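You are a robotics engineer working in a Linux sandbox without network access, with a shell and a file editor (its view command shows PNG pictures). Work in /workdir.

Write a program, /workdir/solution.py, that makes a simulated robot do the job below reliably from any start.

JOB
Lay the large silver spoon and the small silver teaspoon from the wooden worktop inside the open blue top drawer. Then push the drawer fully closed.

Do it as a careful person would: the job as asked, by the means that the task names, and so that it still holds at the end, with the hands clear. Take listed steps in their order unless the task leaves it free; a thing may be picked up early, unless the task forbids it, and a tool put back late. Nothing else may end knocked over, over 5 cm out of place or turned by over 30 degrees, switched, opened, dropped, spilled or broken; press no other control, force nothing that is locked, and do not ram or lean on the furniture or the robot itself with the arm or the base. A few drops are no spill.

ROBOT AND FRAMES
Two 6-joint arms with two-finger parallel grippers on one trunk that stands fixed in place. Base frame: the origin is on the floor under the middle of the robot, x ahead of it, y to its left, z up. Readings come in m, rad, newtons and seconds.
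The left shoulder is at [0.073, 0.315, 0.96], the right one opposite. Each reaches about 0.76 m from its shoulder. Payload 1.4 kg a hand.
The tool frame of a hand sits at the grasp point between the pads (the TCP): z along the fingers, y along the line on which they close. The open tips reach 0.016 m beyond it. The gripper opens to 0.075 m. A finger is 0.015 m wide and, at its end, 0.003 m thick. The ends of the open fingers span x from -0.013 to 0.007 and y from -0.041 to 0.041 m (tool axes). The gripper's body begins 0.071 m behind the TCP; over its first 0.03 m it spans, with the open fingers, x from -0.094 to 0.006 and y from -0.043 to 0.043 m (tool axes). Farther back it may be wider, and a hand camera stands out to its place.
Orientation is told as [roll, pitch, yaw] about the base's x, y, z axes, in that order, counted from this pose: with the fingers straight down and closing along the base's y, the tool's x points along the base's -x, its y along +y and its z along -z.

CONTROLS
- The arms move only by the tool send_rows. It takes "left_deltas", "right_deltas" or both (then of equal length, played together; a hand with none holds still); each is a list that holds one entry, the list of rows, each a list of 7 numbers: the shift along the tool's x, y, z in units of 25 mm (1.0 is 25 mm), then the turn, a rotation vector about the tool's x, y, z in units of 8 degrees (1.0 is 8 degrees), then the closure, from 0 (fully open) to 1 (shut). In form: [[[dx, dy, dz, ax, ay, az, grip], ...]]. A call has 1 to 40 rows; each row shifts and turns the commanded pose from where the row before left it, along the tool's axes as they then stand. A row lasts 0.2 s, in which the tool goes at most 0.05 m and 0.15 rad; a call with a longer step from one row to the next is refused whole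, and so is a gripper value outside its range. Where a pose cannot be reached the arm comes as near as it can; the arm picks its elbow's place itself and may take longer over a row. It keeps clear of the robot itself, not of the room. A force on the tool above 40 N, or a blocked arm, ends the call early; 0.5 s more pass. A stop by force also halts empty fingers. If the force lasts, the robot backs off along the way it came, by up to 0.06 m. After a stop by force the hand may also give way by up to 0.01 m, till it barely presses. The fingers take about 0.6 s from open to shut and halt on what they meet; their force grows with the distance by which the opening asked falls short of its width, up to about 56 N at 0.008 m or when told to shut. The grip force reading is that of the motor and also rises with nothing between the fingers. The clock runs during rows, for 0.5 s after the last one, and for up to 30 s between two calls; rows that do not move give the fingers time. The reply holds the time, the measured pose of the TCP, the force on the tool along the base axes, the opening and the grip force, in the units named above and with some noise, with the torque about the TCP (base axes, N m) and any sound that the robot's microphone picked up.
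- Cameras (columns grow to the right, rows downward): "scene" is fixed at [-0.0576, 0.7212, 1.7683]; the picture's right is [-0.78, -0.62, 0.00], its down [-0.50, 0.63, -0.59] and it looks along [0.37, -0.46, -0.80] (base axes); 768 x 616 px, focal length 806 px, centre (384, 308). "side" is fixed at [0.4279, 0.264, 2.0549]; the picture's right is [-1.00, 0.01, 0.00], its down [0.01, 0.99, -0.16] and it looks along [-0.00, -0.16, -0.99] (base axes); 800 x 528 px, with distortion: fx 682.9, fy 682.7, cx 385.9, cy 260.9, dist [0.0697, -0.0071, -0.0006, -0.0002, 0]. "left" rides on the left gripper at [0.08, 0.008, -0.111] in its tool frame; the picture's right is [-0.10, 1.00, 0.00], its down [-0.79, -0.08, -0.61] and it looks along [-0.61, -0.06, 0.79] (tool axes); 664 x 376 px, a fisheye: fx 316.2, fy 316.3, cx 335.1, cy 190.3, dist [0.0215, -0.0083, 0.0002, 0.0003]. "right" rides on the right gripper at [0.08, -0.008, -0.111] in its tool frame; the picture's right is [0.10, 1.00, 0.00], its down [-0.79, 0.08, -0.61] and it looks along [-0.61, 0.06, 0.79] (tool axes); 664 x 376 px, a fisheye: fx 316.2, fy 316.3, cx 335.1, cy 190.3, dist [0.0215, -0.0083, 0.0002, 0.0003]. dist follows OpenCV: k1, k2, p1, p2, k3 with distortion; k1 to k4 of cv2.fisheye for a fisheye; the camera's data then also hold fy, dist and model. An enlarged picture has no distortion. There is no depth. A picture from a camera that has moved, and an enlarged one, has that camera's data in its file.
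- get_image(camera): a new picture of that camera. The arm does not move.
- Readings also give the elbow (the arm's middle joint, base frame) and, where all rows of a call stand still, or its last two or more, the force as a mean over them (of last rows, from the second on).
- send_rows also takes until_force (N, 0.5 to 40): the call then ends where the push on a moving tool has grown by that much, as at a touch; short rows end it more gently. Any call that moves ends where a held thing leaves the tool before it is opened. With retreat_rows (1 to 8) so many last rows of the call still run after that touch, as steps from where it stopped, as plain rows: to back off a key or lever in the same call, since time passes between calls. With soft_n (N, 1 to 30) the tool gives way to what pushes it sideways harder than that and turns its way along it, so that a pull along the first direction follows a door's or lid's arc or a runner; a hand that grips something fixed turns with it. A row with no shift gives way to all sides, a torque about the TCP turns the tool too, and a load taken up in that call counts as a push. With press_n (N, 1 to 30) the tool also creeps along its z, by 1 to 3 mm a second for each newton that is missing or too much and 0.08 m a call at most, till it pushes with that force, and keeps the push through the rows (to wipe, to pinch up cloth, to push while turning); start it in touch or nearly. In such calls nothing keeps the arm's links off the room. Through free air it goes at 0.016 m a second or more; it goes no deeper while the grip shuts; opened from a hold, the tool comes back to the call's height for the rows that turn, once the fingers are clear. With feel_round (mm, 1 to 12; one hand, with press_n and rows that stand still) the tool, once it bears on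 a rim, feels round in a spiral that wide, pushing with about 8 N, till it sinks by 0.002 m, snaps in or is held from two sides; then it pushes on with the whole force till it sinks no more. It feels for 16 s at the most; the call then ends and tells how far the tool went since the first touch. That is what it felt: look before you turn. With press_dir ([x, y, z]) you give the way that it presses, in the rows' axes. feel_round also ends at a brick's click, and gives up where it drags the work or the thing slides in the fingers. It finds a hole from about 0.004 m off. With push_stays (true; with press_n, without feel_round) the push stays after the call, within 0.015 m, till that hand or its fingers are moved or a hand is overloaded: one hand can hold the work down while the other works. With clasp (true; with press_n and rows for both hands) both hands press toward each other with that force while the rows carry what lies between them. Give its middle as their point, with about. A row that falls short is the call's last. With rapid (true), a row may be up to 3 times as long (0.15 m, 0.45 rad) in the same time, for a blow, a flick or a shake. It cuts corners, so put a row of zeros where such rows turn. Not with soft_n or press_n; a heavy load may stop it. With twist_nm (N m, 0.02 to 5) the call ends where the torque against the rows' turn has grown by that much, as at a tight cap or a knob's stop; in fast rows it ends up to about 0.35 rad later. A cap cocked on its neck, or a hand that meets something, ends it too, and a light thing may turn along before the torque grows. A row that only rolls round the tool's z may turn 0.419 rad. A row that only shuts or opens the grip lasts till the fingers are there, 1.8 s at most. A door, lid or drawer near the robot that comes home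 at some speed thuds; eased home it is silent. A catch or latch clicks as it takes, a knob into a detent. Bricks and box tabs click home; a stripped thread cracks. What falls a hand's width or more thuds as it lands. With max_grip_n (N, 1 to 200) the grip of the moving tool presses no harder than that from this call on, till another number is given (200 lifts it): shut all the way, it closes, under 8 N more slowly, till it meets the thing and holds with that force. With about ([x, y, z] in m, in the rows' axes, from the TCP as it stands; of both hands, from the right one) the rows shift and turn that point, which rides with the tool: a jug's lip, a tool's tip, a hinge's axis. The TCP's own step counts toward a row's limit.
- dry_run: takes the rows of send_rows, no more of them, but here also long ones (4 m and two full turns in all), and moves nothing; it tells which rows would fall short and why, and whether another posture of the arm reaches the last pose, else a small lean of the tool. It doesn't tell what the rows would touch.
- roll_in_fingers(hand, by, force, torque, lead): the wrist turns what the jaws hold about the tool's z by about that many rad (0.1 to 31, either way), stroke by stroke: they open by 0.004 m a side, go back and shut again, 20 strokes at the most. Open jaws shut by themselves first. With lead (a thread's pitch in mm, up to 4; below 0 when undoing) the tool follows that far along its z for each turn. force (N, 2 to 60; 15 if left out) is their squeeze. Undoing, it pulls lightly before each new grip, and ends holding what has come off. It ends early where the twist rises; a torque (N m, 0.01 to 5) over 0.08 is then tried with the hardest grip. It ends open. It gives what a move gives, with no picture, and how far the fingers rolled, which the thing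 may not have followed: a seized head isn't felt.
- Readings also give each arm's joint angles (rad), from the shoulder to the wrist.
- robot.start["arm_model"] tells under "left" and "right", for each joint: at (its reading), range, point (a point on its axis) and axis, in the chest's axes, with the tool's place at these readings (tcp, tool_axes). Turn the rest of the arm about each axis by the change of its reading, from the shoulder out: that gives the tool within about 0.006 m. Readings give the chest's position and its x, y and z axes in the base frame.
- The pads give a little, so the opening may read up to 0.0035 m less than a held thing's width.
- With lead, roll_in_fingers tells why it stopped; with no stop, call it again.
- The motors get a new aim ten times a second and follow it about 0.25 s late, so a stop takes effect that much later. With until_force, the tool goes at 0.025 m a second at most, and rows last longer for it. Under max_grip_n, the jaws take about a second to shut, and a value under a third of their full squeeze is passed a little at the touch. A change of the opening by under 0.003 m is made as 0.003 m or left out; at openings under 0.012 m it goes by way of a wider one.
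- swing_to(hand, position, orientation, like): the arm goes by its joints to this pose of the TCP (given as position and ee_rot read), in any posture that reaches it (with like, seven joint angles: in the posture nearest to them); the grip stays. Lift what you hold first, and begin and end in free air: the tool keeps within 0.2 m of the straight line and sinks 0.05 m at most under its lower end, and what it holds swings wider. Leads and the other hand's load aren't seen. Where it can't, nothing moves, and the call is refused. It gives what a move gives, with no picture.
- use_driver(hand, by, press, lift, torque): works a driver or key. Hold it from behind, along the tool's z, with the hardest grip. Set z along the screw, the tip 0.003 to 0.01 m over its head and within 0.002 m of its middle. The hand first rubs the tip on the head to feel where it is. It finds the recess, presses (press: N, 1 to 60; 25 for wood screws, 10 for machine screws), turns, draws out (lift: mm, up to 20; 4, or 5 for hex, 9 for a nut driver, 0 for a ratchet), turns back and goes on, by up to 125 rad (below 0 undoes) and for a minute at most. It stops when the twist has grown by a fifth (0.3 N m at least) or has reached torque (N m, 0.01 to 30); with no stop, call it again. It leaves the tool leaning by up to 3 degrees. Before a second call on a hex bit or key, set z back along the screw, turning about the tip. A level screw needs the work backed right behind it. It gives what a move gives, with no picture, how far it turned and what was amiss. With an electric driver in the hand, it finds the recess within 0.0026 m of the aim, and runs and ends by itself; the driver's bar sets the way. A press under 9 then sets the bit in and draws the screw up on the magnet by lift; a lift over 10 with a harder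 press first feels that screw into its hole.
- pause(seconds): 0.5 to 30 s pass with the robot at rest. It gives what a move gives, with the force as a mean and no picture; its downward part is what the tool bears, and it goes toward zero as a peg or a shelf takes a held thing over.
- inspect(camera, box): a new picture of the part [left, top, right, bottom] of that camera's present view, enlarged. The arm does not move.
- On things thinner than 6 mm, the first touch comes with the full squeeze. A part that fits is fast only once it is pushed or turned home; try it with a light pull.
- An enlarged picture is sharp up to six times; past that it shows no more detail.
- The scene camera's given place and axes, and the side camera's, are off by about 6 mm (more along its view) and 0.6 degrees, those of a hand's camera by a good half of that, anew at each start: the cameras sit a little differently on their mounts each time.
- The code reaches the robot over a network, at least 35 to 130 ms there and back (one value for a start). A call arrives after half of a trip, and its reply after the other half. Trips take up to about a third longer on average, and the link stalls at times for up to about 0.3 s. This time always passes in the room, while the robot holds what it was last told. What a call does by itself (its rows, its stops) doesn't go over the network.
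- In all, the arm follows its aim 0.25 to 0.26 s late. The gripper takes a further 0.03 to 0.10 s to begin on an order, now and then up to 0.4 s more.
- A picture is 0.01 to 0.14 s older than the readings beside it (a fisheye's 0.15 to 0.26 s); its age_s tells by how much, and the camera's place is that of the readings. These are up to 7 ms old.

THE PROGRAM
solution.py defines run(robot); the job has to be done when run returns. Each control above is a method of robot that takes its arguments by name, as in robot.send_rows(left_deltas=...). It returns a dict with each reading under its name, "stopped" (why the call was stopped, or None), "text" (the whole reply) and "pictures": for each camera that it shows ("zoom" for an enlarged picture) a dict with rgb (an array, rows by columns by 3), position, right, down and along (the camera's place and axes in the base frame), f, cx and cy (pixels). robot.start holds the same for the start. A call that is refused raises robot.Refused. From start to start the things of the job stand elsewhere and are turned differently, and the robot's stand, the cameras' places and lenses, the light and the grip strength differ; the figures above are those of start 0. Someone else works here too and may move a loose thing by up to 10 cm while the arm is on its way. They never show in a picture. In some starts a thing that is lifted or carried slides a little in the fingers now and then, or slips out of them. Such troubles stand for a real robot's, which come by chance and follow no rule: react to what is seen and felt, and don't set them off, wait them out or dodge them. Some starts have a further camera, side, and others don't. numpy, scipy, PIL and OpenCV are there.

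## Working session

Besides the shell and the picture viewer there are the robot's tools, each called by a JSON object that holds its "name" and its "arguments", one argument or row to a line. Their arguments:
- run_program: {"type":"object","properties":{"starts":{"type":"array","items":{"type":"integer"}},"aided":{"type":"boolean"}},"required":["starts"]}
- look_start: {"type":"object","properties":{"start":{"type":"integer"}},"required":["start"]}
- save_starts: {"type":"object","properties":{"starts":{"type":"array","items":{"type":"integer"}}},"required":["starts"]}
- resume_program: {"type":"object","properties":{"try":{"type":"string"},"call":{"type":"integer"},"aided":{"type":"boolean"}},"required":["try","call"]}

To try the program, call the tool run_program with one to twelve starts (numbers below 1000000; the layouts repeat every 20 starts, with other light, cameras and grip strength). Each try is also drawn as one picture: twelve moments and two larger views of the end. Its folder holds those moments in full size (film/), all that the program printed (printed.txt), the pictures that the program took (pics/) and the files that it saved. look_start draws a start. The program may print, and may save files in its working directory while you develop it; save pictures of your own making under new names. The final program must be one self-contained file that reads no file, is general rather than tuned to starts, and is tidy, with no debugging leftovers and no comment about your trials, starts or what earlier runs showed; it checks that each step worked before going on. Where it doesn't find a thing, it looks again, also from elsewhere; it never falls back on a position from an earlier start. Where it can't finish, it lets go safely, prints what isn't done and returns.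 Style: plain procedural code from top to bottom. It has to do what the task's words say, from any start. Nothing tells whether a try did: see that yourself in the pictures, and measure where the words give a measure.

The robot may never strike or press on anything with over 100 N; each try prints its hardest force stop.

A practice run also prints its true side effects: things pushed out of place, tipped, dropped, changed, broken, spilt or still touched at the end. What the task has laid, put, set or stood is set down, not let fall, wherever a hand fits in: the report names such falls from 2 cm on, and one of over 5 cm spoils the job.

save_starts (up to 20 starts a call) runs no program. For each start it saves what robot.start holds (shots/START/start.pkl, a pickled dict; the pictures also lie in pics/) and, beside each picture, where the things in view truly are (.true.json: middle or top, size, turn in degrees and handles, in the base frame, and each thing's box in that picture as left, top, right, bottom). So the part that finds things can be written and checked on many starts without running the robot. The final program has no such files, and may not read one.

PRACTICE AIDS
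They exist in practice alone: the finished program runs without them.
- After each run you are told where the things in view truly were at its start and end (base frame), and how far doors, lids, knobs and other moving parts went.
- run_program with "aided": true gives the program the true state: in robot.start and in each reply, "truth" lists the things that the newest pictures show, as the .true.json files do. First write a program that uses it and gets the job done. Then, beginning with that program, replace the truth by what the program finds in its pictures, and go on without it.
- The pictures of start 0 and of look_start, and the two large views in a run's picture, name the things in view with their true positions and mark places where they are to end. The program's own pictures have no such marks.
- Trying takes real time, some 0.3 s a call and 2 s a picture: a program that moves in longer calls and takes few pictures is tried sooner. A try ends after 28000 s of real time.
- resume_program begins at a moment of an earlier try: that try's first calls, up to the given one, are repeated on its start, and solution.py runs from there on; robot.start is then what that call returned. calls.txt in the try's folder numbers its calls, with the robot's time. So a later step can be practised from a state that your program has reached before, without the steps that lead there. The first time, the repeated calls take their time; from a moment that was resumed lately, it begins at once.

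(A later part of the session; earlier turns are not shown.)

View /workdir/dev/scene_8.png

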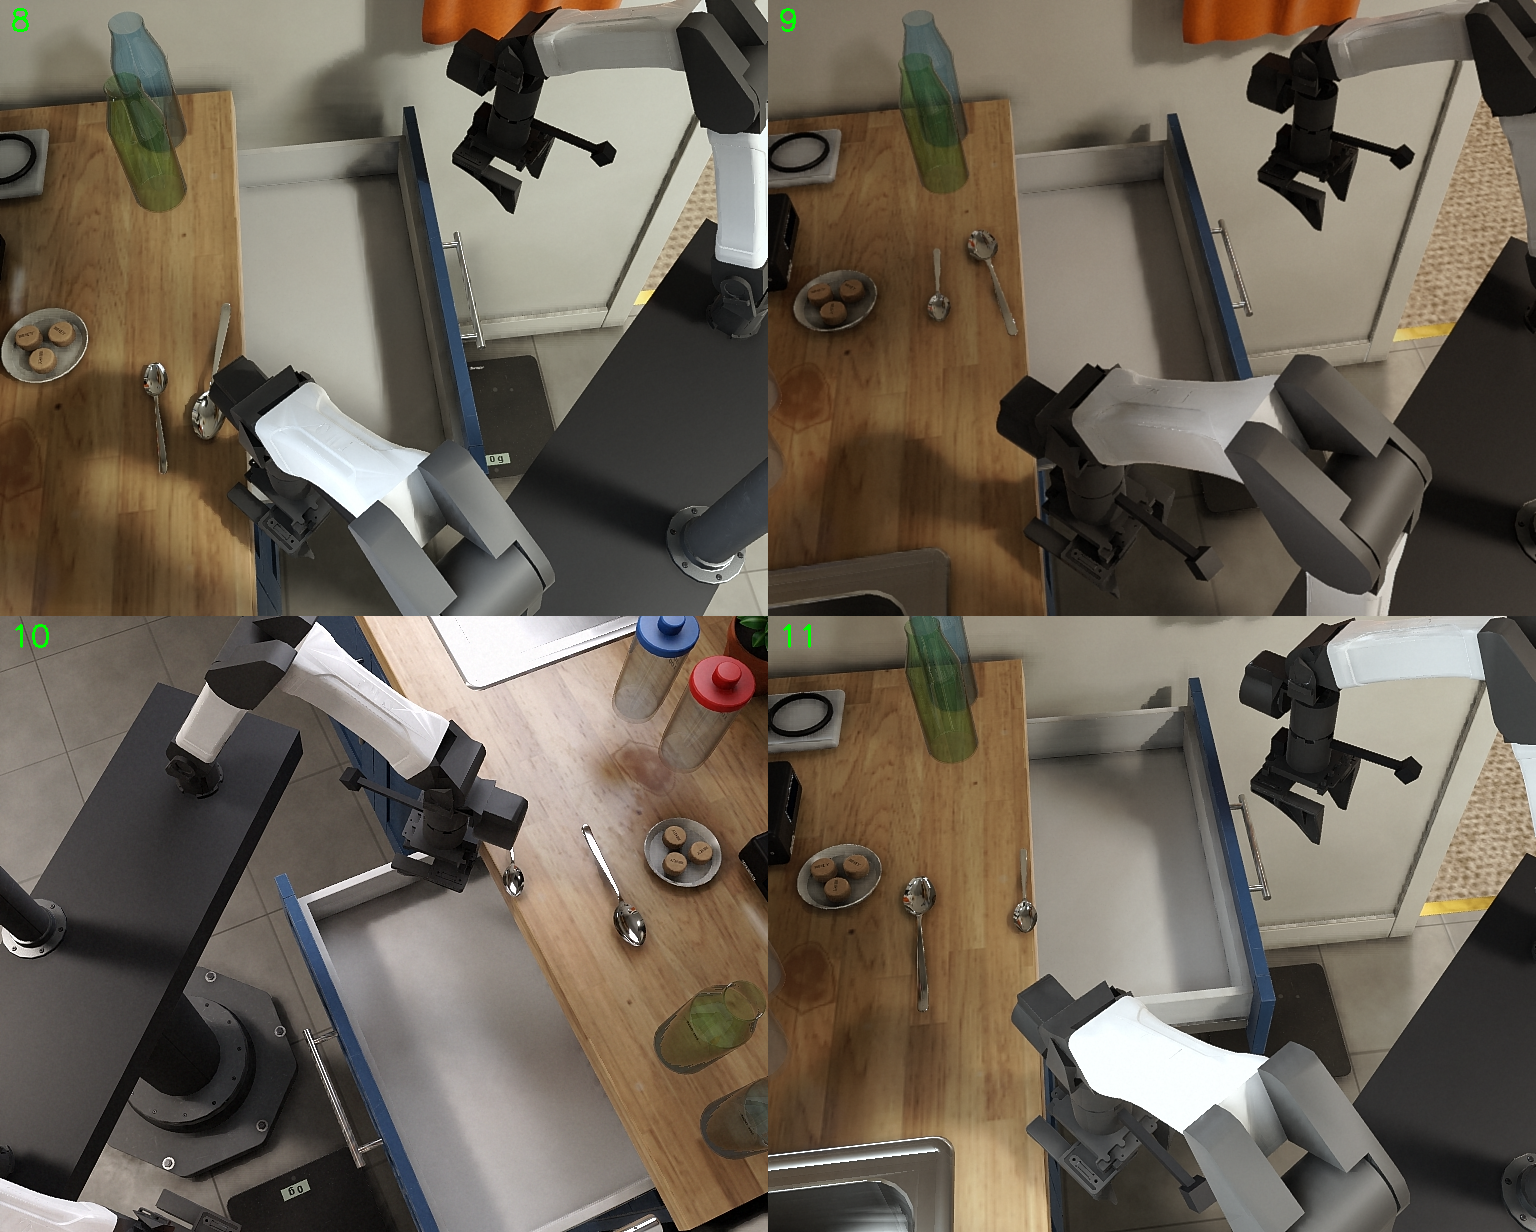

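View /workdir/dev/scene_12.png

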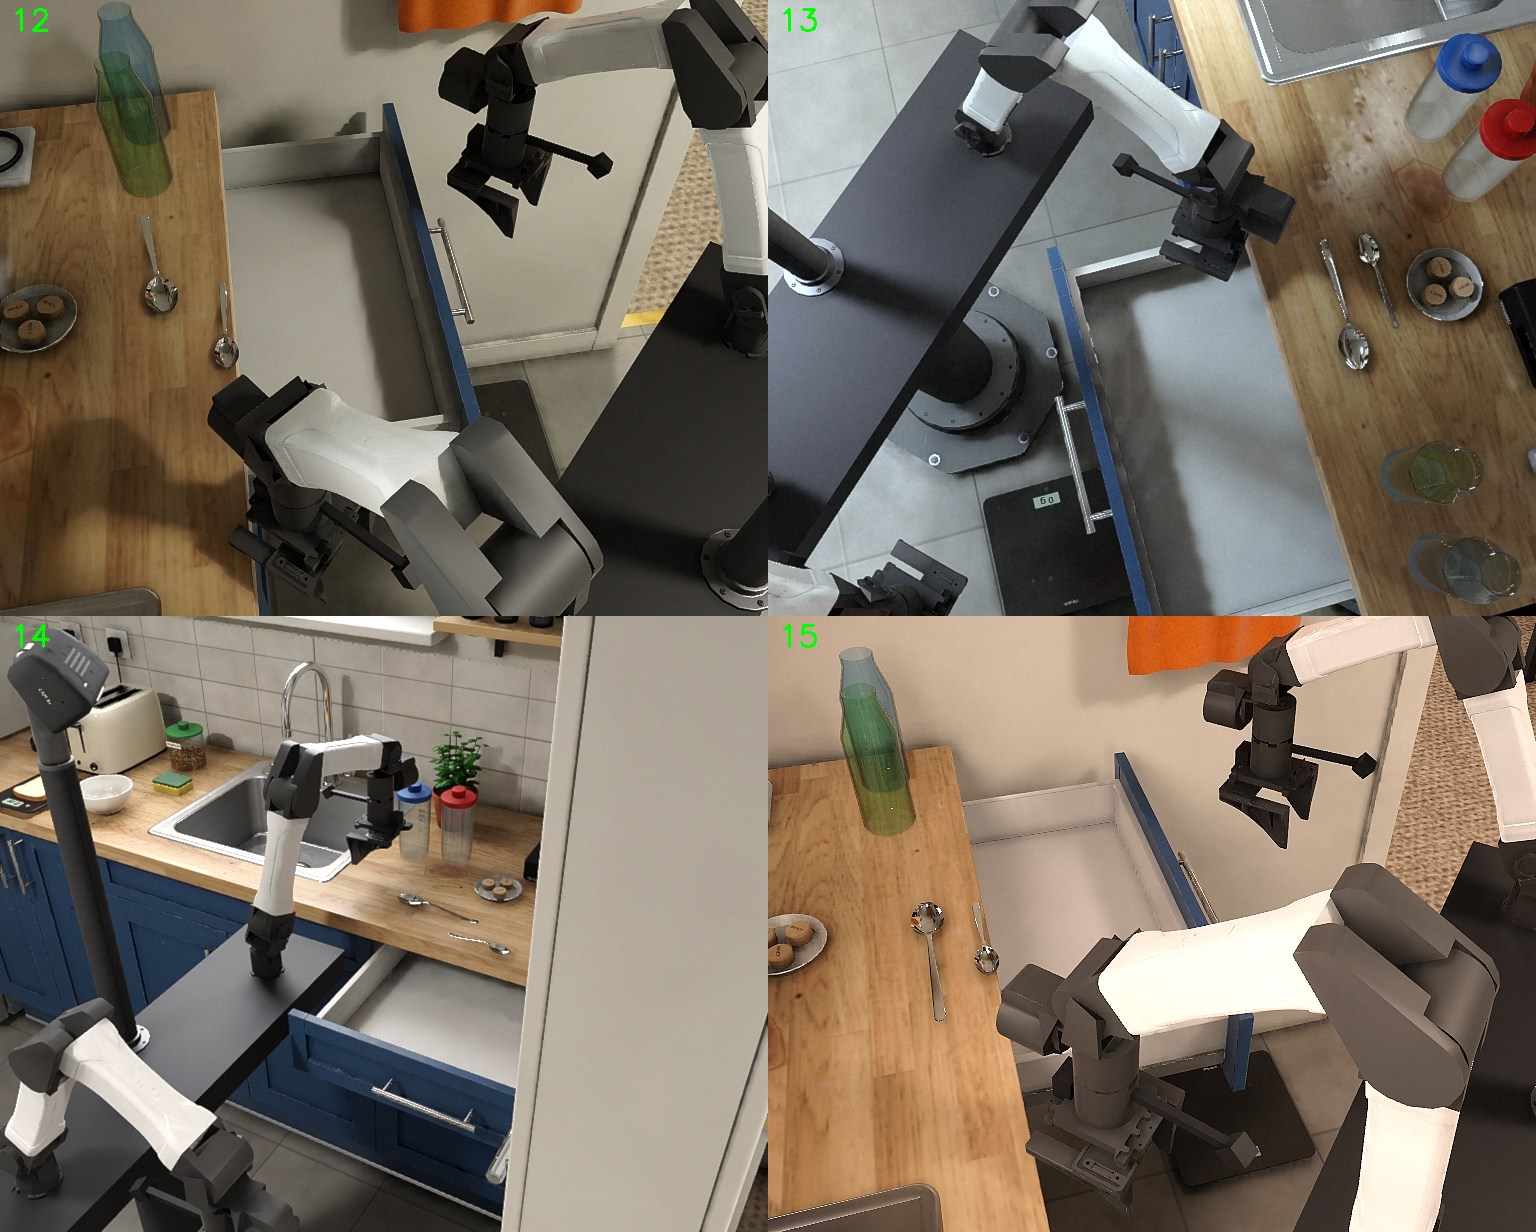

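View /workdir/dev/scene_16.png

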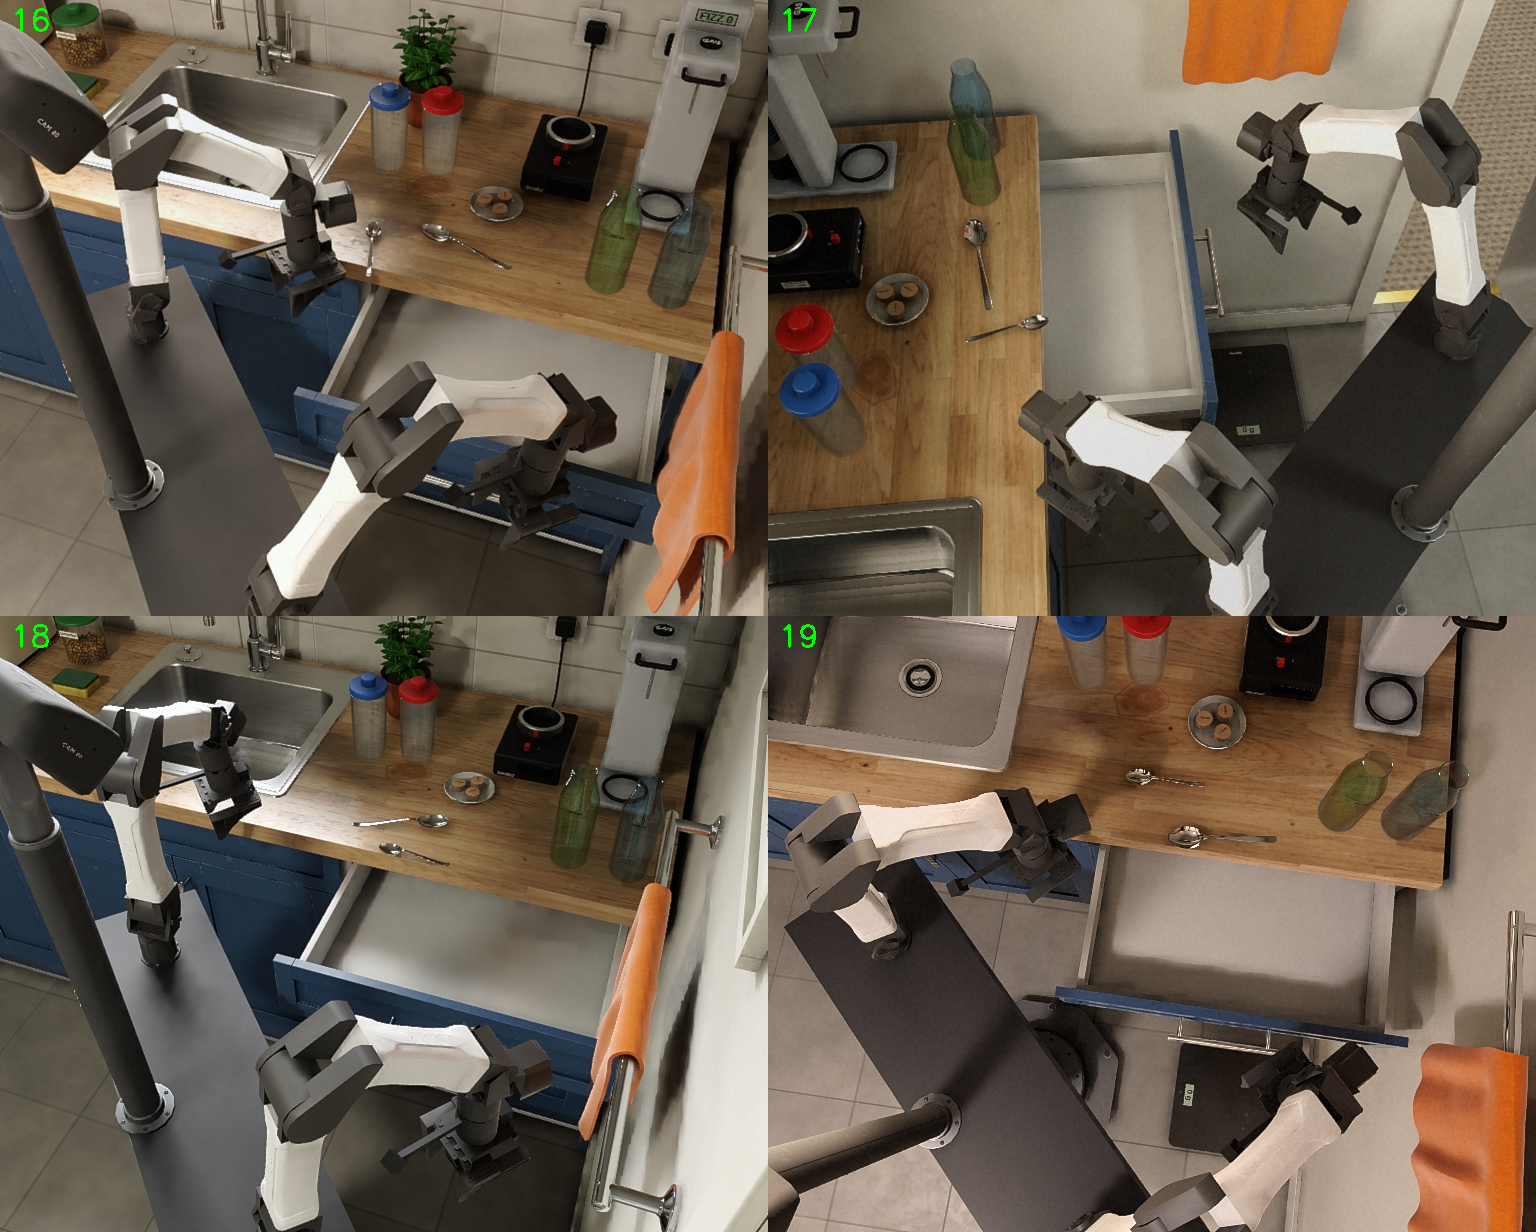

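```bash
cd /workdir; python3 -c "
import pickle, numpy as np, cv2
ims=[]
for i in range(20):
    d=pickle.load(open(f'shots/{i}/start.pkl','rb'))
    if 'side' in d['pictures']:
        p=d['pictures']['side']
        im=p['rgb'][:,:,::-1].copy(); print(i,im.shape,p['position'],p['along'],p['f'],p.get('model'),p.get('dist'))
    else: im=np.zeros((10,10,3),np.uint8)
    im=cv2.resize(im,(400,264),interpolation=cv2.INTER_AREA)
    cv2.putText(im,str(i),(10,30),0,1,(0,255,0),2)
    ims.append(im)
    for c in ['left','right']:
        p=d['pictures'][c]; print('    ',c,p['rgb'].shape,p['f'],p['cx'],p['cy'],p.get('model'),p.get('dist'))
cv2.imwrite(f'dev/side.png',np.vstack([np.hstack(ims[k:k+4]) for k in range(0,20,4)]))
"
```

```text
0 (528, 800, 3) [0.4279 0.264  2.0549] [-0.0011 -0.1552 -0.9879] 682.9 radial [ 0.0697 -0.0071 -0.0006 -0.0002  0.    ]
     left (376, 664, 3) 316.2 335.1 190.3 fisheye [ 0.0215 -0.0083  0.0002  0.0003]
     right (376, 664, 3) 316.2 335.1 190.3 fisheye [ 0.0215 -0.0083  0.0002  0.0003]
1 (528, 800, 3) [-0.4806  0.5861  1.3535] [ 0.8197 -0.4387 -0.3684] 708.2 radial [ 0.0697 -0.0071 -0.0006 -0.0002  0.    ]
     left (376, 664, 3) 316.2 335.1 190.3 fisheye [ 0.0215 -0.0083  0.0002  0.0003]
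     right (376, 664, 3) 316.2 335.1 190.3 fisheye [ 0.0215 -0.0083  0.0002  0.0003]
2 (528, 800, 3) [0.3108 0.0234 2.0462] [ 0.0753  0.0033 -0.9972] 708.2 radial [ 0.0697 -0.0071 -0.0006 -0.0002  0.    ]
     left (376, 664, 3) 316.2 335.1 190.3 fisheye [ 0.0215 -0.0083  0.0002  0.0003]
     right (376, 664, 3) 316.2 335.1 190.3 fisheye [ 0.0215 -0.0083  0.0002  0.0003]
     left (376, 664, 3) 316.2 335.1 190.3 fisheye [ 0.0215 -0.0083  0.0002  0.0003]
     right (376, 664, 3) 316.2 335.1 190.3 fisheye [ 0.0215 -0.0083  0.0002  0.0003]
4 (528, 800, 3) [-0.5293  0.6032  1.2091] [ 0.8572 -0.4409 -0.2663] 708.2 radial [ 0.0697 -0.0071 -0.0006 -0.0002  0.    ]
     left (376, 664, 3) 316.2 335.1 190.3 fisheye [ 0.0215 -0.0083  0.0002  0.0003]
     right (376, 664, 3) 316.2 335.1 190.3 fisheye [ 0.0215 -0.0083  0.0002  0.0003]
5 (528, 800, 3) [ 0.0544 -0.2258  2.2443] [ 0.2497  0.2042 -0.9466] 708.2 radial [ 0.0697 -0.0071 -0.0006 -0.0002  0.    ]
     left (376, 664, 3) 316.2 335.1 190.3 fisheye [ 0.0215 -0.0083  0.0002  0.0003]
     right (376, 664, 3) 316.2 335.1 190.3 fisheye [ 0.0215 -0.0083  0.0002  0.0003]
6 (528, 800, 3) [ 0.2532 -0.0822  2.0229] [ 0.0641  0.1706 -0.9833] 578.0 radial [ 0.0697 -0.0071 -0.0006 -0.0002  0.    ]
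     left (376, 664, 3) 316.2 335.1 190.3 fisheye [ 0.0215 -0.0083  0.0002  0.0003]
     right (376, 664, 3) 316.2 335.1 190.3 fisheye [ 0.0215 -0.0083  0.0002  0.0003]
7 (528, 800, 3) [0.4129 0.2305 2.0508] [ 0.0116 -0.0933 -0.9956] 708.2 radial [ 0.0697 -0.0071 -0.0006 -0.0002  0.    ]
     left (376, 664, 3) 316.2 335.1 190.3 fisheye [ 0.0215 -0.0083  0.0002  0.0003]
     right (376, 664, 3) 316.2 335.1 190.3 fisheye [ 0.0215 -0.0083  0.0002  0.0003]
8 (528, 800, 3) [-0.5706  0.775   1.2679] [ 0.7609 -0.6176 -0.199 ] 708.2 radial [ 0.0697 -0.0071 -0.0006 -0.0002  0.    ]
     left (376, 664, 3) 316.2 335.1 190.3 fisheye [ 0.0215 -0.0083  0.0002  0.0003]
     right (376, 664, 3) 316.2 335.1 190.3 fisheye [ 0.0215 -0.0083  0.0002  0.0003]
9 (528, 800, 3) [ 0.329  -0.2172  1.9605] [ 0.1784  0.2269 -0.9574] 565.9 radial [ 0.0697 -0.0071 -0.0006 -0.0002  0.    ]
     left (376, 664, 3) 316.2 335.1 190.3 fisheye [ 0.0215 -0.0083  0.0002  0.0003]
     right (376, 664, 3) 316.2 335.1 190.3 fisheye [ 0.0215 -0.0083  0.0002  0.0003]
10 (528, 800, 3) [0.45   0.4721 2.2582] [ 0.015  -0.2892 -0.9571] 708.2 radial [ 0.0697 -0.0071 -0.0006 -0.0002  0.    ]
     left (376, 664, 3) 316.2 335.1 190.3 fisheye [ 0.0215 -0.0083  0.0002  0.0003]
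     right (376, 664, 3) 316.2 335.1 190.3 fisheye [ 0.0215 -0.0083  0.0002  0.0003]
11 (528, 800, 3) [ 0.81   -0.2594  1.952 ] [-0.2793  0.2836 -0.9174] 708.2 radial [ 0.0697 -0.0071 -0.0006 -0.0002  0.    ]
     left (376, 664, 3) 316.2 335.1 190.3 fisheye [ 0.0215 -0.0083  0.0002  0.0003]
     right (376, 664, 3) 316.2 335.1 190.3 fisheye [ 0.0215 -0.0083  0.0002  0.0003]
12 (528, 800, 3) [-0.0509 -0.843   1.1361] [ 0.6     0.7787 -0.1834] 708.2 radial [ 0.0697 -0.0071 -0.0006 -0.0002  0.    ]
     left (376, 664, 3) 316.2 335.1 190.3 fisheye [ 0.0215 -0.0083  0.0002  0.0003]
     right (376, 664, 3) 316.2 335.1 190.3 fisheye [ 0.0215 -0.0083  0.0002  0.0003]
13 (528, 800, 3) [-1.1036  1.5318  1.3827] [ 0.7237 -0.6681 -0.1729] 708.2 radial [ 0.0697 -0.0071 -0.0006 -0.0002  0.    ]
     left (376, 664, 3) 316.2 335.1 190.3 fisheye [ 0.0215 -0.0083  0.0002  0.0003]
     right (376, 664, 3) 316.2 335.1 190.3 fisheye [ 0.0215 -0.0083  0.0002  0.0003]
14 (528, 800, 3) [-1.3258  0.1155  1.5562] [ 0.9473  0.0514 -0.3162] 708.2 radial [ 0.0697 -0.0071 -0.0006 -0.0002  0.    ]
     left (376, 664, 3) 316.2 335.1 190.3 fisheye [ 0.0215 -0.0083  0.0002  0.0003]
     right (376, 664, 3) 316.2 335.1 190.3 fisheye [ 0.0215 -0.0083  0.0002  0.0003]
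15 (528, 800, 3) [ 0.5536 -0.2342  1.98  ] [-0.0945  0.2526 -0.963 ] 708.2 radial [ 0.0697 -0.0071 -0.0006 -0.0002  0.    ]
     left (376, 664, 3) 316.2 335.1 190.3 fisheye [ 0.0215 -0.0083  0.0002  0.0003]
     right (376, 664, 3) 316.2 335.1 190.3 fisheye [ 0.0215 -0.0083  0.0002  0.0003]
16 (528, 800, 3) [-0.6876  1.2186  1.455 ] [ 0.6421 -0.72   -0.2632] 708.2 radial [ 0.0697 -0.0071 -0.0006 -0.0002  0.    ]
     left (376, 664, 3) 316.2 335.1 190.3 fisheye [ 0.0215 -0.0083  0.0002  0.0003]
     right (376, 664, 3) 316.2 335.1 190.3 fisheye [ 0.0215 -0.0083  0.0002  0.0003]
17 (528, 800, 3) [ 0.735  -0.1174  1.9821] [-0.2135  0.1021 -0.9716] 708.2 radial [ 0.0697 -0.0071 -0.0006 -0.0002  0.    ]
     left (376, 664, 3) 316.2 335.1 190.3 fisheye [ 0.0215 -0.0083  0.0002  0.0003]
     right (376, 664, 3) 316.2 335.1 190.3 fisheye [ 0.0215 -0.0083  0.0002  0.0003]
18 (528, 800, 3) [-0.7965  0.716   1.4073] [ 0.863  -0.4181 -0.2836] 708.2 radial [ 0.0697 -0.0071 -0.0006 -0.0002  0.    ]
     left (376, 664, 3) 316.2 335.1 190.3 fisheye [ 0.0215 -0.0083  0.0002  0.0003]
     right (376, 664, 3) 316.2 335.1 190.3 fisheye [ 0.0215 -0.0083  0.0002  0.0003]
19 (528, 800, 3) [0.2665 0.4393 2.2337] [ 0.1134 -0.3279 -0.9379] 708.2 radial [ 0.0697 -0.0071 -0.0006 -0.0002  0.    ]
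     left (376, 664, 3) 316.2 335.1 190.3 fisheye [ 0.0215 -0.0083  0.0002  0.0003]
     right (376, 664, 3) 316.2 335.1 190.3 fisheye [ 0.0215 -0.0083  0.0002  0.0003]
```

View /workdir/dev/side.png

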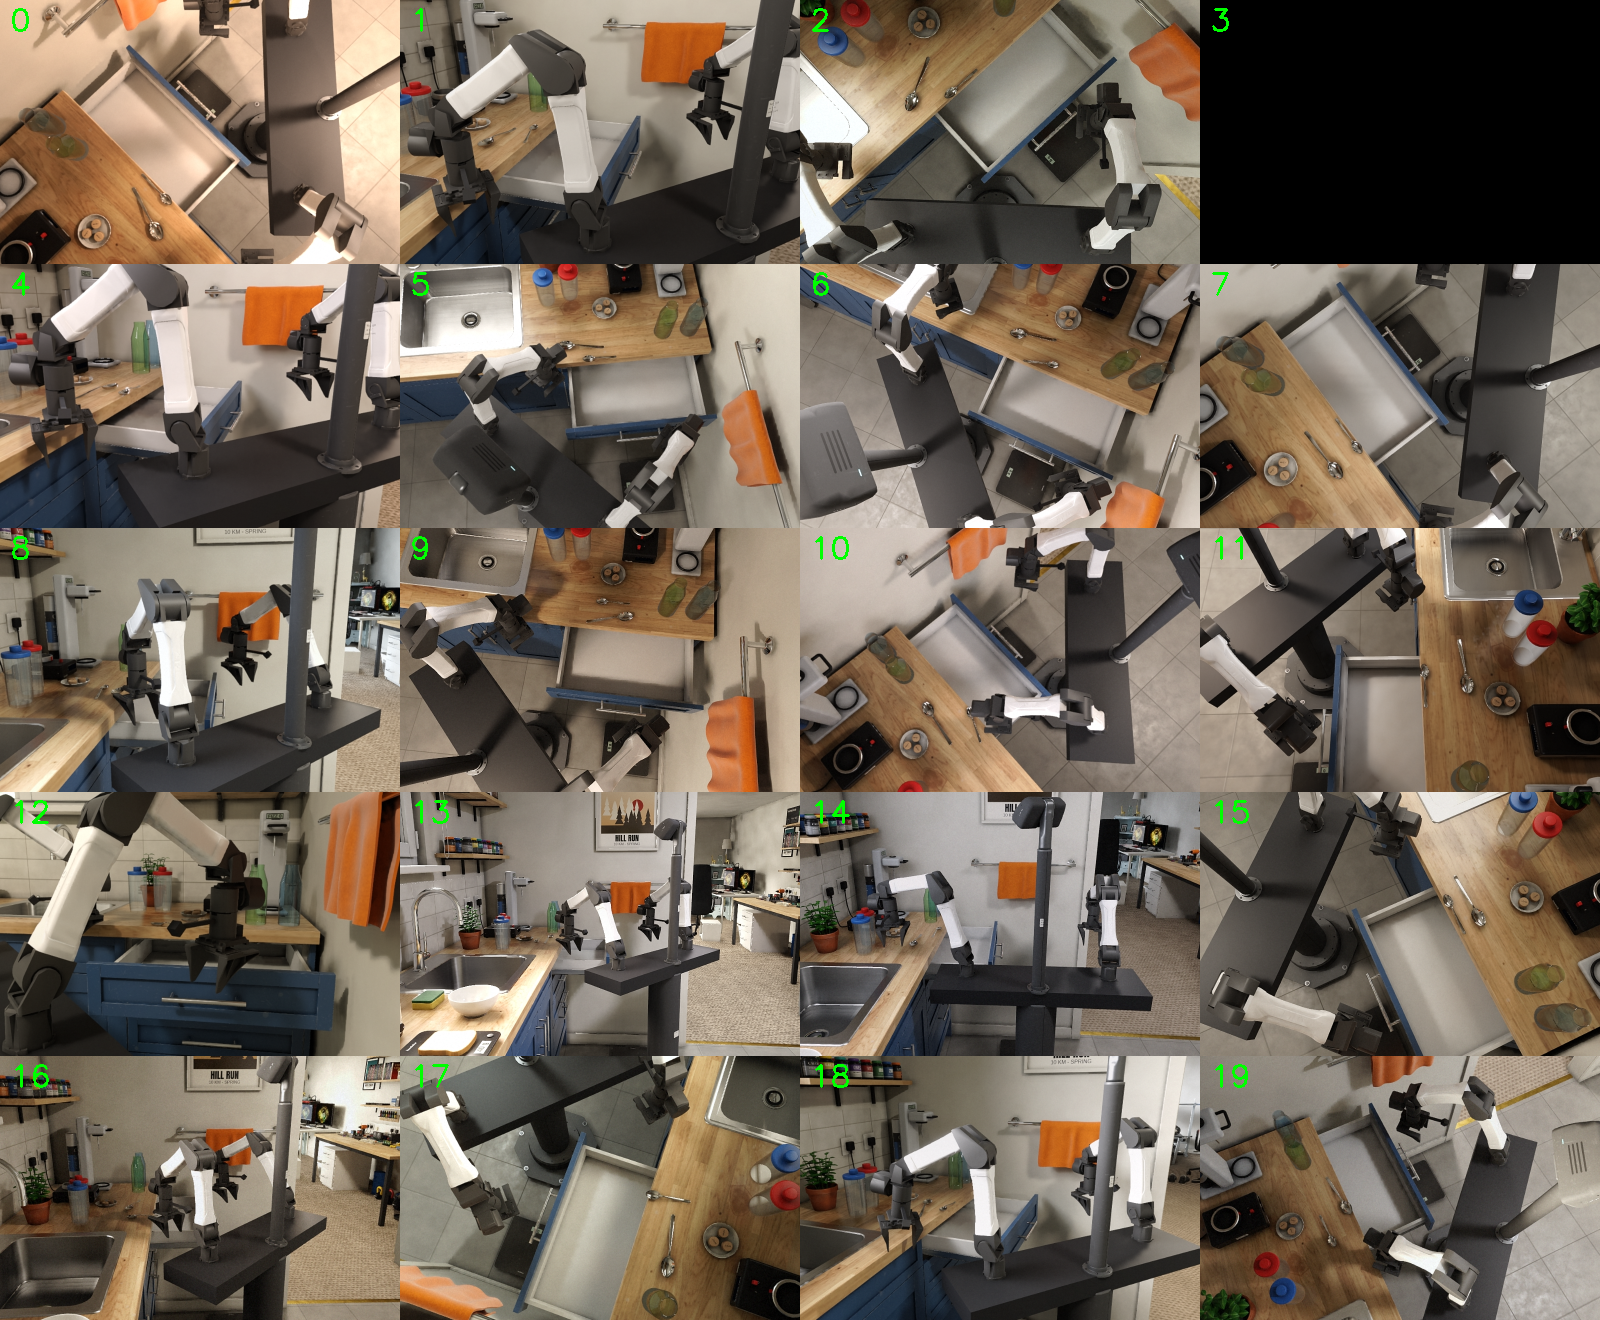

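```bash
cd /workdir; cat > dev/kin.py <<'EOF'
import numpy as np, pickle, json, glob
from scipy.spatial.transform import Rotation as Rot
J=[0,1,3,4,5,6]
def load(i):
    d=pickle.load(open(f'/workdir/shots/{i}/start.pkl','rb'))
    T={}
    for f in glob.glob(f'/workdir/shots/{i}/pics/*.true.json'):
        for t in json.load(open(f))['things']: T[t['name']]=t
    return d,T
def model(d,hand='left'):
    m=d['arm_model'][hand]
    c=np.array(d['chest position'])
    ax=np.array(m['axis'])[J]; ax/=np.linalg.norm(ax,axis=1)[:,None]
    return dict(at=np.array(m['at'])[J],rng=np.array(m['range'])[J],pt=np.array(m['point'])[J]+c,ax=ax,tcp=np.array(m['tcp'])+c,R=Rot.from_matrix(np.array(m['tool_axes']).T).as_matrix())
def fk(m,q):
    R=np.eye(3);t=np.zeros(3);P=[];A=[]
    for k in range(6):
        P.append(R@m['pt'][k]+t);A.append(R@m['ax'][k])
        Rk=Rot.from_rotvec(m['ax'][k]*(q[k]-m['at'][k])).as_matrix()
        t=t+R@(m['pt'][k]-Rk@m['pt'][k]);R=R@Rk
    return R@m['tcp']+t,R@m['R'],np.array(P),np.array(A)
if __name__=='__main__':
    np.set_printoptions(precision=4,suppress=True)
    for i in [0,3,14]:
        d,T=load(i)
        for h in ['left','right']:
            m=model(d,h)
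            p,R,P,A=fk(m,[0,0,np.pi/2,np.pi/2,np.pi/2,0])
            print(i,h,p);print(R);print(np.hstack([P,A]))
EOF
python3 dev/kin.py
```

```text
0 left [0.281  0.3001 1.0437]
[[-1.      0.0001 -0.    ]
 [ 0.0001  1.     -0.    ]
 [ 0.     -0.     -1.    ]]
[[ 0.06    0.3001  0.919   0.      0.     -1.    ]
 [ 0.08    0.3001  0.9599  0.      1.      0.    ]
 [ 0.08    0.3001  1.2239  0.      1.      0.    ]
 [ 0.3251  0.3001  1.2839  0.      1.     -0.    ]
 [ 0.3645  0.3001  1.2099  1.     -0.     -0.    ]
 [ 0.325   0.3001  1.1746 -0.      0.      1.    ]]
0 right [ 0.2811 -0.2999  1.0436]
[[-1.      0.0001  0.    ]
 [ 0.0001  1.     -0.0001]
 [-0.     -0.0001 -1.    ]]
[[ 0.06   -0.2999  0.919   0.      0.      1.    ]
 [ 0.08   -0.2998  0.9599  0.0001  1.      0.    ]
 [ 0.08   -0.2998  1.2239  0.0001  1.      0.    ]
 [ 0.325  -0.2999  1.2839  0.0001  1.      0.    ]
 [ 0.3645 -0.3     1.2099 -1.      0.0001 -0.    ]
 [ 0.325  -0.2999  1.1746  0.     -0.0001 -1.    ]]
3 left [0.2809 0.3    1.0438]
[[-1.     -0.0001  0.    ]
 [-0.0001  1.      0.    ]
 [-0.      0.     -1.    ]]
[[ 0.0599  0.3     0.9191  0.      0.     -1.    ]
 [ 0.0799  0.3     0.96    0.      1.      0.    ]
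 [ 0.0799  0.3     1.2241  0.      1.      0.    ]
 [ 0.325   0.3     1.284   0.      1.      0.    ]
 [ 0.3644  0.3     1.21    1.      0.0001  0.    ]
 [ 0.3249  0.3     1.1747 -0.     -0.      1.    ]]
3 right [ 0.2808 -0.3     1.0437]
[[-1.      0.     -0.0001]
 [ 0.      1.     -0.    ]
 [ 0.0001 -0.     -1.    ]]
[[ 0.0599 -0.3     0.9191  0.      0.      1.    ]
 [ 0.0799 -0.3     0.96    0.0001  1.      0.    ]
 [ 0.0799 -0.2999  1.224   0.0001  1.      0.    ]
 [ 0.3249 -0.3     1.284   0.0001  1.      0.    ]
 [ 0.3644 -0.3     1.21   -1.      0.0001  0.0001]
 [ 0.3249 -0.3     1.1747 -0.0001 -0.     -1.    ]]
14 left [0.2808 0.2999 1.0437]
[[-1.  0. -0.]
 [ 0.  1.  0.]
 [ 0.  0. -1.]]
[[ 0.0599  0.2999  0.9191  0.      0.     -1.    ]
 [ 0.0799  0.2999  0.96    0.0001  1.      0.    ]
 [ 0.0799  0.2998  1.224   0.0001  1.      0.    ]
 [ 0.3249  0.2999  1.284   0.0001  1.     -0.    ]
 [ 0.3644  0.2998  1.21    1.     -0.0001 -0.    ]
 [ 0.3249  0.2999  1.1747  0.     -0.      1.    ]]
14 right [ 0.2809 -0.3001  1.0437]
[[-1.     -0.0001  0.0001]
 [-0.0001  1.      0.    ]
 [-0.0001  0.     -1.    ]]
[[ 0.0599 -0.3001  0.9191  0.      0.      1.    ]
 [ 0.0799 -0.3     0.96    0.      1.      0.    ]
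 [ 0.0799 -0.3001  1.224   0.      1.      0.    ]
 [ 0.3249 -0.3001  1.284   0.      1.      0.    ]
 [ 0.3644 -0.3001  1.2101 -1.      0.     -0.    ]
 [ 0.3249 -0.3001  1.1747  0.0001 -0.     -1.    ]]
```

```bash
cd /workdir; cat > solution.py <<'EOF'
import numpy as np, pickle, time
def proj(c,p):
    d=np.array(p)-c['position']
    return np.array([c['cx']+c['f']*(d@c['right'])/(d@c['along']),c['cy']+c['f']*(d@c['down'])/(d@c['along'])])
def run(robot):
    print([k for k in dir(robot) if not k.startswith('_')])
    T={t['name']:t for t in (robot.start['truth']['things'] if isinstance(robot.start['truth'],dict) else robot.start['truth'])}
    print(robot.start['truth'])
    r=robot.send_rows(left_deltas=[[[0,0,-1,0,0,0,0]]*6])
    print(r['text']); print(list(r['pictures']), list(r))
    for cam in ['scene','side']:
        if cam not in robot.start['pictures']: continue
        c=robot.start['pictures'][cam]
        for n in ['spoon','teaspoon']:
            u=proj(c,T[n]['centre']); w=0.12*c['f']/np.linalg.norm(np.array(T[n]['centre'])-c['position'])
            r=robot.inspect(camera=cam,box=[int(u[0]-w),int(u[1]-w*.8),int(u[0]+w),int(u[1]+w*.8)])
            z=r['pictures']['zoom']; print(r['text'][:300]); print({k:(v if k!='rgb' else v.shape) for k,v in z.items()})
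    r=robot.get_image(camera='left'); print(r['text'], list(r))
    r=robot.inspect(camera='left',box=[200,60,470,300]); z=r['pictures']['zoom'];print({k:(v if k!='rgb' else v.shape) for k,v in z.items()})
    r=robot.dry_run(left_deltas=[[[-20,0,0,0,0,0,0]]]); print(r)
    for k in range(3):
        r=robot.send_rows(left_deltas=[[[0,0,0,0,0,0,0]]]); print(r['t'],r['left_position'],r['left_ee_rot'],r['left_contact_force'])
EOF
```

```text
(no output)
```

{"name": "run_program", "arguments": {
  "starts": [12],
  "aided": true
}}

```text
start 12: the program ran to its end; ended at 4 s after 11 calls; force stops 0; side effects: none; picture: runs/002_start12/film.png
truly, at the start (base frame, m): spoon middle [0.729, 0.078, 0.919], turned 144.0 degrees; top shake counter drawer inside top [0.675, -0.009, 0.76], turned -45.0 degrees; teaspoon middle [0.588, 0.1, 0.917], turned 135.0 degrees; top shake counter drawer middle [0.628, -0.056, 0.778], slid to 0.32 (shut 0.0, open 0.475); gym towel middle [0.578, -0.5, 1.132], its own corners [[0.674, -0.398, 1.019], [0.48, -0.582, 1.032], [0.49, -0.6, 1.026], [0.68, -0.415, 1.037]], 12% lying open; shaker cup middle [0.658, 0.445, 0.985], turned 135.0 degrees; shaker lid middle [0.658, 0.445, 1.077], turned 135.0 degrees
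truly, at the end (base frame, m): spoon middle [0.729, 0.078, 0.919], turned 144.0 degrees; teaspoon middle [0.588, 0.1, 0.917], turned 135.0 degrees; top shake counter drawer middle [0.628, -0.056, 0.778], slid to 0.32 (shut 0.0, open 0.475); gym towel middle [0.578, -0.5, 1.132], its own corners [[0.674, -0.398, 1.019], [0.48, -0.582, 1.032], [0.49, -0.6, 1.026], [0.68, -0.415, 1.037]], 12% lying open; shaker lid middle [0.658, 0.445, 1.077], turned 135.0 degrees; shaker cup middle [0.658, 0.445, 0.985], turned 135.0 degrees
truly, parts that move: top shake counter drawer slides from 0 (shut) to 475 (open) mm: 320 at the start, 320 to 320 on the way, 320 at the end
, 'cy': 287.8, 'age_s': 0.019, 'rgb': (525, 800, 3)}
4.49 times; it has an f, cx and cy of its own
{'position': array([-0.0509, -0.843 ,  1.1361]), 'right': array([ 0.7922, -0.6103,  0.    ]), 'down': array([-0.112 , -0.1453, -0.983 ]), 'along': array([ 0.6   ,  0.7787, -0.1834]), 'f': 3177.8, 'cx': 591.9, 'cy': 246.0, 'age_s': 0.045, 'rgb': (525, 800, 3)}
taken ['stopped', 'text', 'taken', 'truth', 'pictures']
{'position': array([0.2159, 0.254 , 1.1433]), 'right': array([0.0971, 0.9952, 0.0045]), 'down': array([ 0.7825, -0.0791,  0.6176]), 'along': array([ 0.6151, -0.0564, -0.7865]), 'f': 690.0, 'cx': 332.1, 'cy': 359.6, 'age_s': 0.201, 'rgb': (664, 664, 3)}
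{'stopped': None, 'text': 'left hand would fall short: row 1 (row 1: joint 4 at its end (1 is at the shoulder); short by 0.48 m and 0.0 rad; no clear posture reaches the last pose from here)', 'left hand would fall short': 'row 1 (row 1: joint 4 at its end (1 is at the shoulder); short by 0.48 m and 0.0 rad; no clear posture reaches the last pose from here)', 'truth': [{'name': 'spoon', 'centre': [0.729, 0.078, 0.919], 'size': [0.189, 0.039, 0.018], 'yaw': 144.0, 'tilt': 0, 'foot_top_z': [0.91, 0.928], 'handles': [[0.75, 0.063, 0.918]]}, {'name': 'top shake counter drawer inside', 'top': [0.675, -0.009, 0.76], 'size': [0.523, 0.486], 'yaw': -45.0}, {'name': 'teaspoon', 'centre': [0.588, 0.1, 0.917], 'size': [0.14, 0.029, 0.014], 'yaw': 135.0, 'tilt': 0, 'foot_top_z': [0.91, 0.924], 'handles': [[0.602, 0.087, 0.917]]}, {'name': 'top shake counter drawer', 'centre': [0.628, -0.056, 0.778], 'handles': [[0.455, -0.229, 0.796]], 'moves': 'slides', 'axis': [-0.71, -0.71, 0.0], 'now': 0.32, 'shut_open': [0.0, 0.475]}, {'name': 'gym towel', 'centre': [0.578, -0.5, 1.132], 'corners': [[0.47, -0.588, 1.228], [0.491, -0.611, 1.223], [0.681, -0.418, 1.191], [0.665, -0.394, 1.217]], 'top_z': 1.241, 'own_corners': [[0.674, -0.398, 1.019], [0.48, -0.582, 1.032], [0.49, -0.6, 1.026], [0.68, -0.415, 1.037]], 'lies_open': 0.12}, {'name': 'shaker lid', 'centre': [0.658, 0.445, 1.077], 'size': [0.08, 0.08, 0.032], 'yaw': 135.0, 'tilt': 0, 'foot_top_z': [1.061, 1.093]}, {'name': 'shaker cup', 'centre': [0.658, 0.445, 0.985], 'size': [0.076, 0.074, 0.15], 'yaw': 135.0, 'tilt': 0, 'foot_top_z': [0.91, 1.06]}], 'pictures': {}}
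3.0 [0.2979, 0.247, 1.0327] [0.005, -0.007, 0.0] [-1.8, 0.5, -2.6]
3.7 [0.2979, 0.247, 1.0327] [0.005, -0.007, 0.0] [-2.7, 1.0, -2.4]
4.5 [0.2979, 0.247, 1.0327] [0.005, -0.007, 0.0] [-2.0, 1.1, -2.1]
```

```bash
cd /workdir; ls -R runs | head -60; cat runs/002_start12/calls.txt; grep -v "^\[{'name" runs/002_start12/printed.txt | cut -c1-900 | head -50
```

```text
runs:
002_start12

runs/002_start12:
calls.txt
film
film.png
pics
printed.txt
solution.py

runs/002_start12/film:
00_0s.png
01_0s.png
02_0s.png
03_0s.png
04_0s.png
05_0s.png
06_4s.png
07_4s.png
08_4s.png
09_4s.png
10_4s.png
11_4s.png

runs/002_start12/pics:
000_left.json
000_left.png
000_right.json
000_right.png
000_scene.json
000_scene.png
000_side.json
000_side.png
002_zoom.json
002_zoom.png
003_zoom.json
003_zoom.png
004_zoom.json
004_zoom.png
005_zoom.json
005_zoom.png
006_left.json
006_left.png
007_zoom.json
007_zoom.png
1 1.8 s send_rows
2 1.8 s inspect
3 1.9 s inspect
4 2.0 s inspect
5 2.0 s inspect
6 2.1 s get_image
7 2.1 s inspect
8 2.2 s dry_run
9 3.0 s send_rows
10 3.7 s send_rows
11 4.5 s send_rows
['Refused', 'start']
t: 1.8
left_position: [0.2978, 0.247, 1.0327]
left_ee_rot: [0.005, -0.005, 0.0]
left_contact_force: [-3.8, 1.5, -2.8]
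left_moment: [-0.02, -0.05, -0.02]
left_opening: 0.075
left_grasp_force: 0.0
left_joint angles: [0.188, 0.07, 0.0, 1.541, 1.525, 1.576, 0.19]
left_elbow: [0.098, 0.293, 1.2231]
right_position: [0.3972, -0.3035, 0.8839]
right_ee_rot: [-0.005, 0.0, -0.002]
right_contact_force: [-0.6, 0.5, 0.4]
right_moment: [0.01, 0.02, 0.02]
right_opening: 0.075
right_grasp_force: 0.1
right_joint angles: [-0.005, 0.468, 0.0, 1.63, 1.044, 1.576, -0.005]
right_elbow: [0.199, -0.301, 1.1961]
left joints allow a turn about the tool's z of: [2.269, -1.745]
chest position: [0.0003, 0.0, 0.9601]
chest axes: [[1.0, 0.0, 0.0], [0.0, 1.0, 0.0], [0.0, 0.0, 1.0]]
[] ['stopped', 'text', 't', 'left_position', 'left_ee_rot', 'left_contact_force', 'left_moment', 'left_opening', 'left_grasp_force', 'left_joint angles', 'left_elbow', 'right_position', 'right_ee_rot', 'right_contact_force', 'right_moment', 'right_opening', 'right_grasp_force', 'right_joint angles', 'right_elbow', "left joints allow a turn about the tool's z of", 'chest position', 'chest axes', 'truth', 'pictures']
4.22 times; it has an f, cx and cy of its own
{'position': array([0.0821, 0.487 , 1.728 ]), 'right': array([-0.8155, -0.5788,  0.    ]), 'down': array([-0.4607,  0.649 , -0.6054]), 'along': array([ 0.3504, -0.4937, -0.7959]), 'f': 3565.9, 'cx': 1354.5, 'cy': 554.9, 'age_s': 0.041, 'rgb': (616, 768, 3)}
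3.90 times; it has an f, cx and cy of its own
{'position': array([0.0821, 0.487 , 1.728 ]), 'right': array([-0.8155, -0.5788,  0.    ]), 'down': array([-0.4607,  0.649 , -0.6054]), 'along': array([ 0.3504, -0.4937, -0.7959]), 'f': 3294.4, 'cx': 998.0, 'cy': 288.5, 'age_s': 0.034, 'rgb': (616, 768, 3)}
4.73 times; it has an f, cx and cy of its own
{'position': array([-0.0509, -0.843 ,  1.1361]), 'right': array([ 0.7922, -0.6103,  0.    ]), 'down': array([-0.112 , -0.1453, -0.983 ]), 'along': array([ 0.6   ,  0.7787, -0.1834]), 'f': 3348.6, 'cx': 250.9, 'cy': 287.8, 'age_s': 0.019, 'rgb': (525, 800, 3)}
4.49 times; it has an f, cx and cy of its own
{'position': array([-0.0509, -0.843 ,  1.1361]), 'right': array([ 0.7922, -0.6103,  0.    ]), 'down': array([-0.112 , -0.1453, -0.983 ]), 'along': array([ 0.6   ,  0.7787, -0.1834]), 'f': 3177.8, 'cx': 591.9, 'cy': 246.0, 'age_s': 0.045, 'rgb': (525, 800, 3)}
taken ['stopped', 'text', 'taken', 'truth', 'pictures']
{'position': array([0.2159, 0.254 , 1.1433]), 'right': array([0.0971, 0.9952, 0.0045]), 'down': array([ 0.7825, -0.0791,  0.6176]), 'along': array([ 0.6151, -0.0564, -0.7865]), 'f': 690.0, 'cx': 332.1, 'cy': 359.6, 'age_s': 0.201, 'rgb': (664, 664, 3)}
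{'stopped': None, 'text': 'left hand would fall short: row 1 (row 1: joint 4 at its end (1 is at the shoulder); short by 0.48 m and 0.0 rad; no clear posture reaches the last pose from here)', 'left hand would fall short': 'row 1 (row 1: joint 4 at its end (1 is at the shoulder); short by 0.48 m and 0.0 rad; no clear posture reaches the last pose from here)', 'truth': [{'name': 'spoon', 'centre': [0.729, 0.078, 0.919], 'size': [0.189, 0.039, 0.018], 'yaw': 144.0, 'tilt': 0, 'foot_top_z': [0.91, 0.928], 'handles': [[0.75, 0.063, 0.918]]}, {'name': 'top shake counter drawer inside', 'top': [0.675, -0.009, 0.76], 'size': [0.523, 0.486], 'yaw': -45.0}, {'name': 'teaspoon', 'centre': [0.588, 0.1, 0.917], 'size': [0.14, 0.029, 0.014], 'yaw': 135.0, 'tilt': 0, 'foot_top_z': [0.91, 0.924], 'handles': [[0.602, 0.087, 0.917]]}, {'name': 'top shake counter drawer', 'centre': [0.628, -0.056, 0.778],
3.0 [0.2979, 0.247, 1.0327] [0.005, -0.007, 0.0] [-1.8, 0.5, -2.6]
3.7 [0.2979, 0.247, 1.0327] [0.005, -0.007, 0.0] [-2.7, 1.0, -2.4]
4.5 [0.2979, 0.247, 1.0327] [0.005, -0.007, 0.0] [-2.0, 1.1, -2.1]
```

```bash
cd /workdir; python3 -c "
import cv2,numpy as np
p='runs/002_start12/pics/'
ims=[cv2.resize(cv2.imread(p+f'00{k}_zoom.png'),(768,560)) for k in (2,3,4,5)]
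cv2.imwrite('dev/a.png',np.vstack([np.hstack(ims[:2]),np.hstack(ims[2:])]))
a=cv2.imread(p+'006_left.png');b=cv2.imread(p+'007_zoom.png')
a=cv2.copyMakeBorder(a,0,664-376,0,0,0)
cv2.imwrite('dev/b.png',np.hstack([a,b]))
"; cat runs/002_start12/pics/006_left.json
```

```text
{"position": [0.2159, 0.254, 1.1433], "right": [0.0971, 0.9952, 0.0045], "down": [0.7825, -0.0791, 0.6176], "along": [0.6151, -0.0564, -0.7865], "f": 316.2, "cx": 335.1, "cy": 190.3, "fy": 316.3, "dist": [0.0215, -0.0083, 0.0002, 0.0003], "model": "fisheye", "age_s": 0.184}
```

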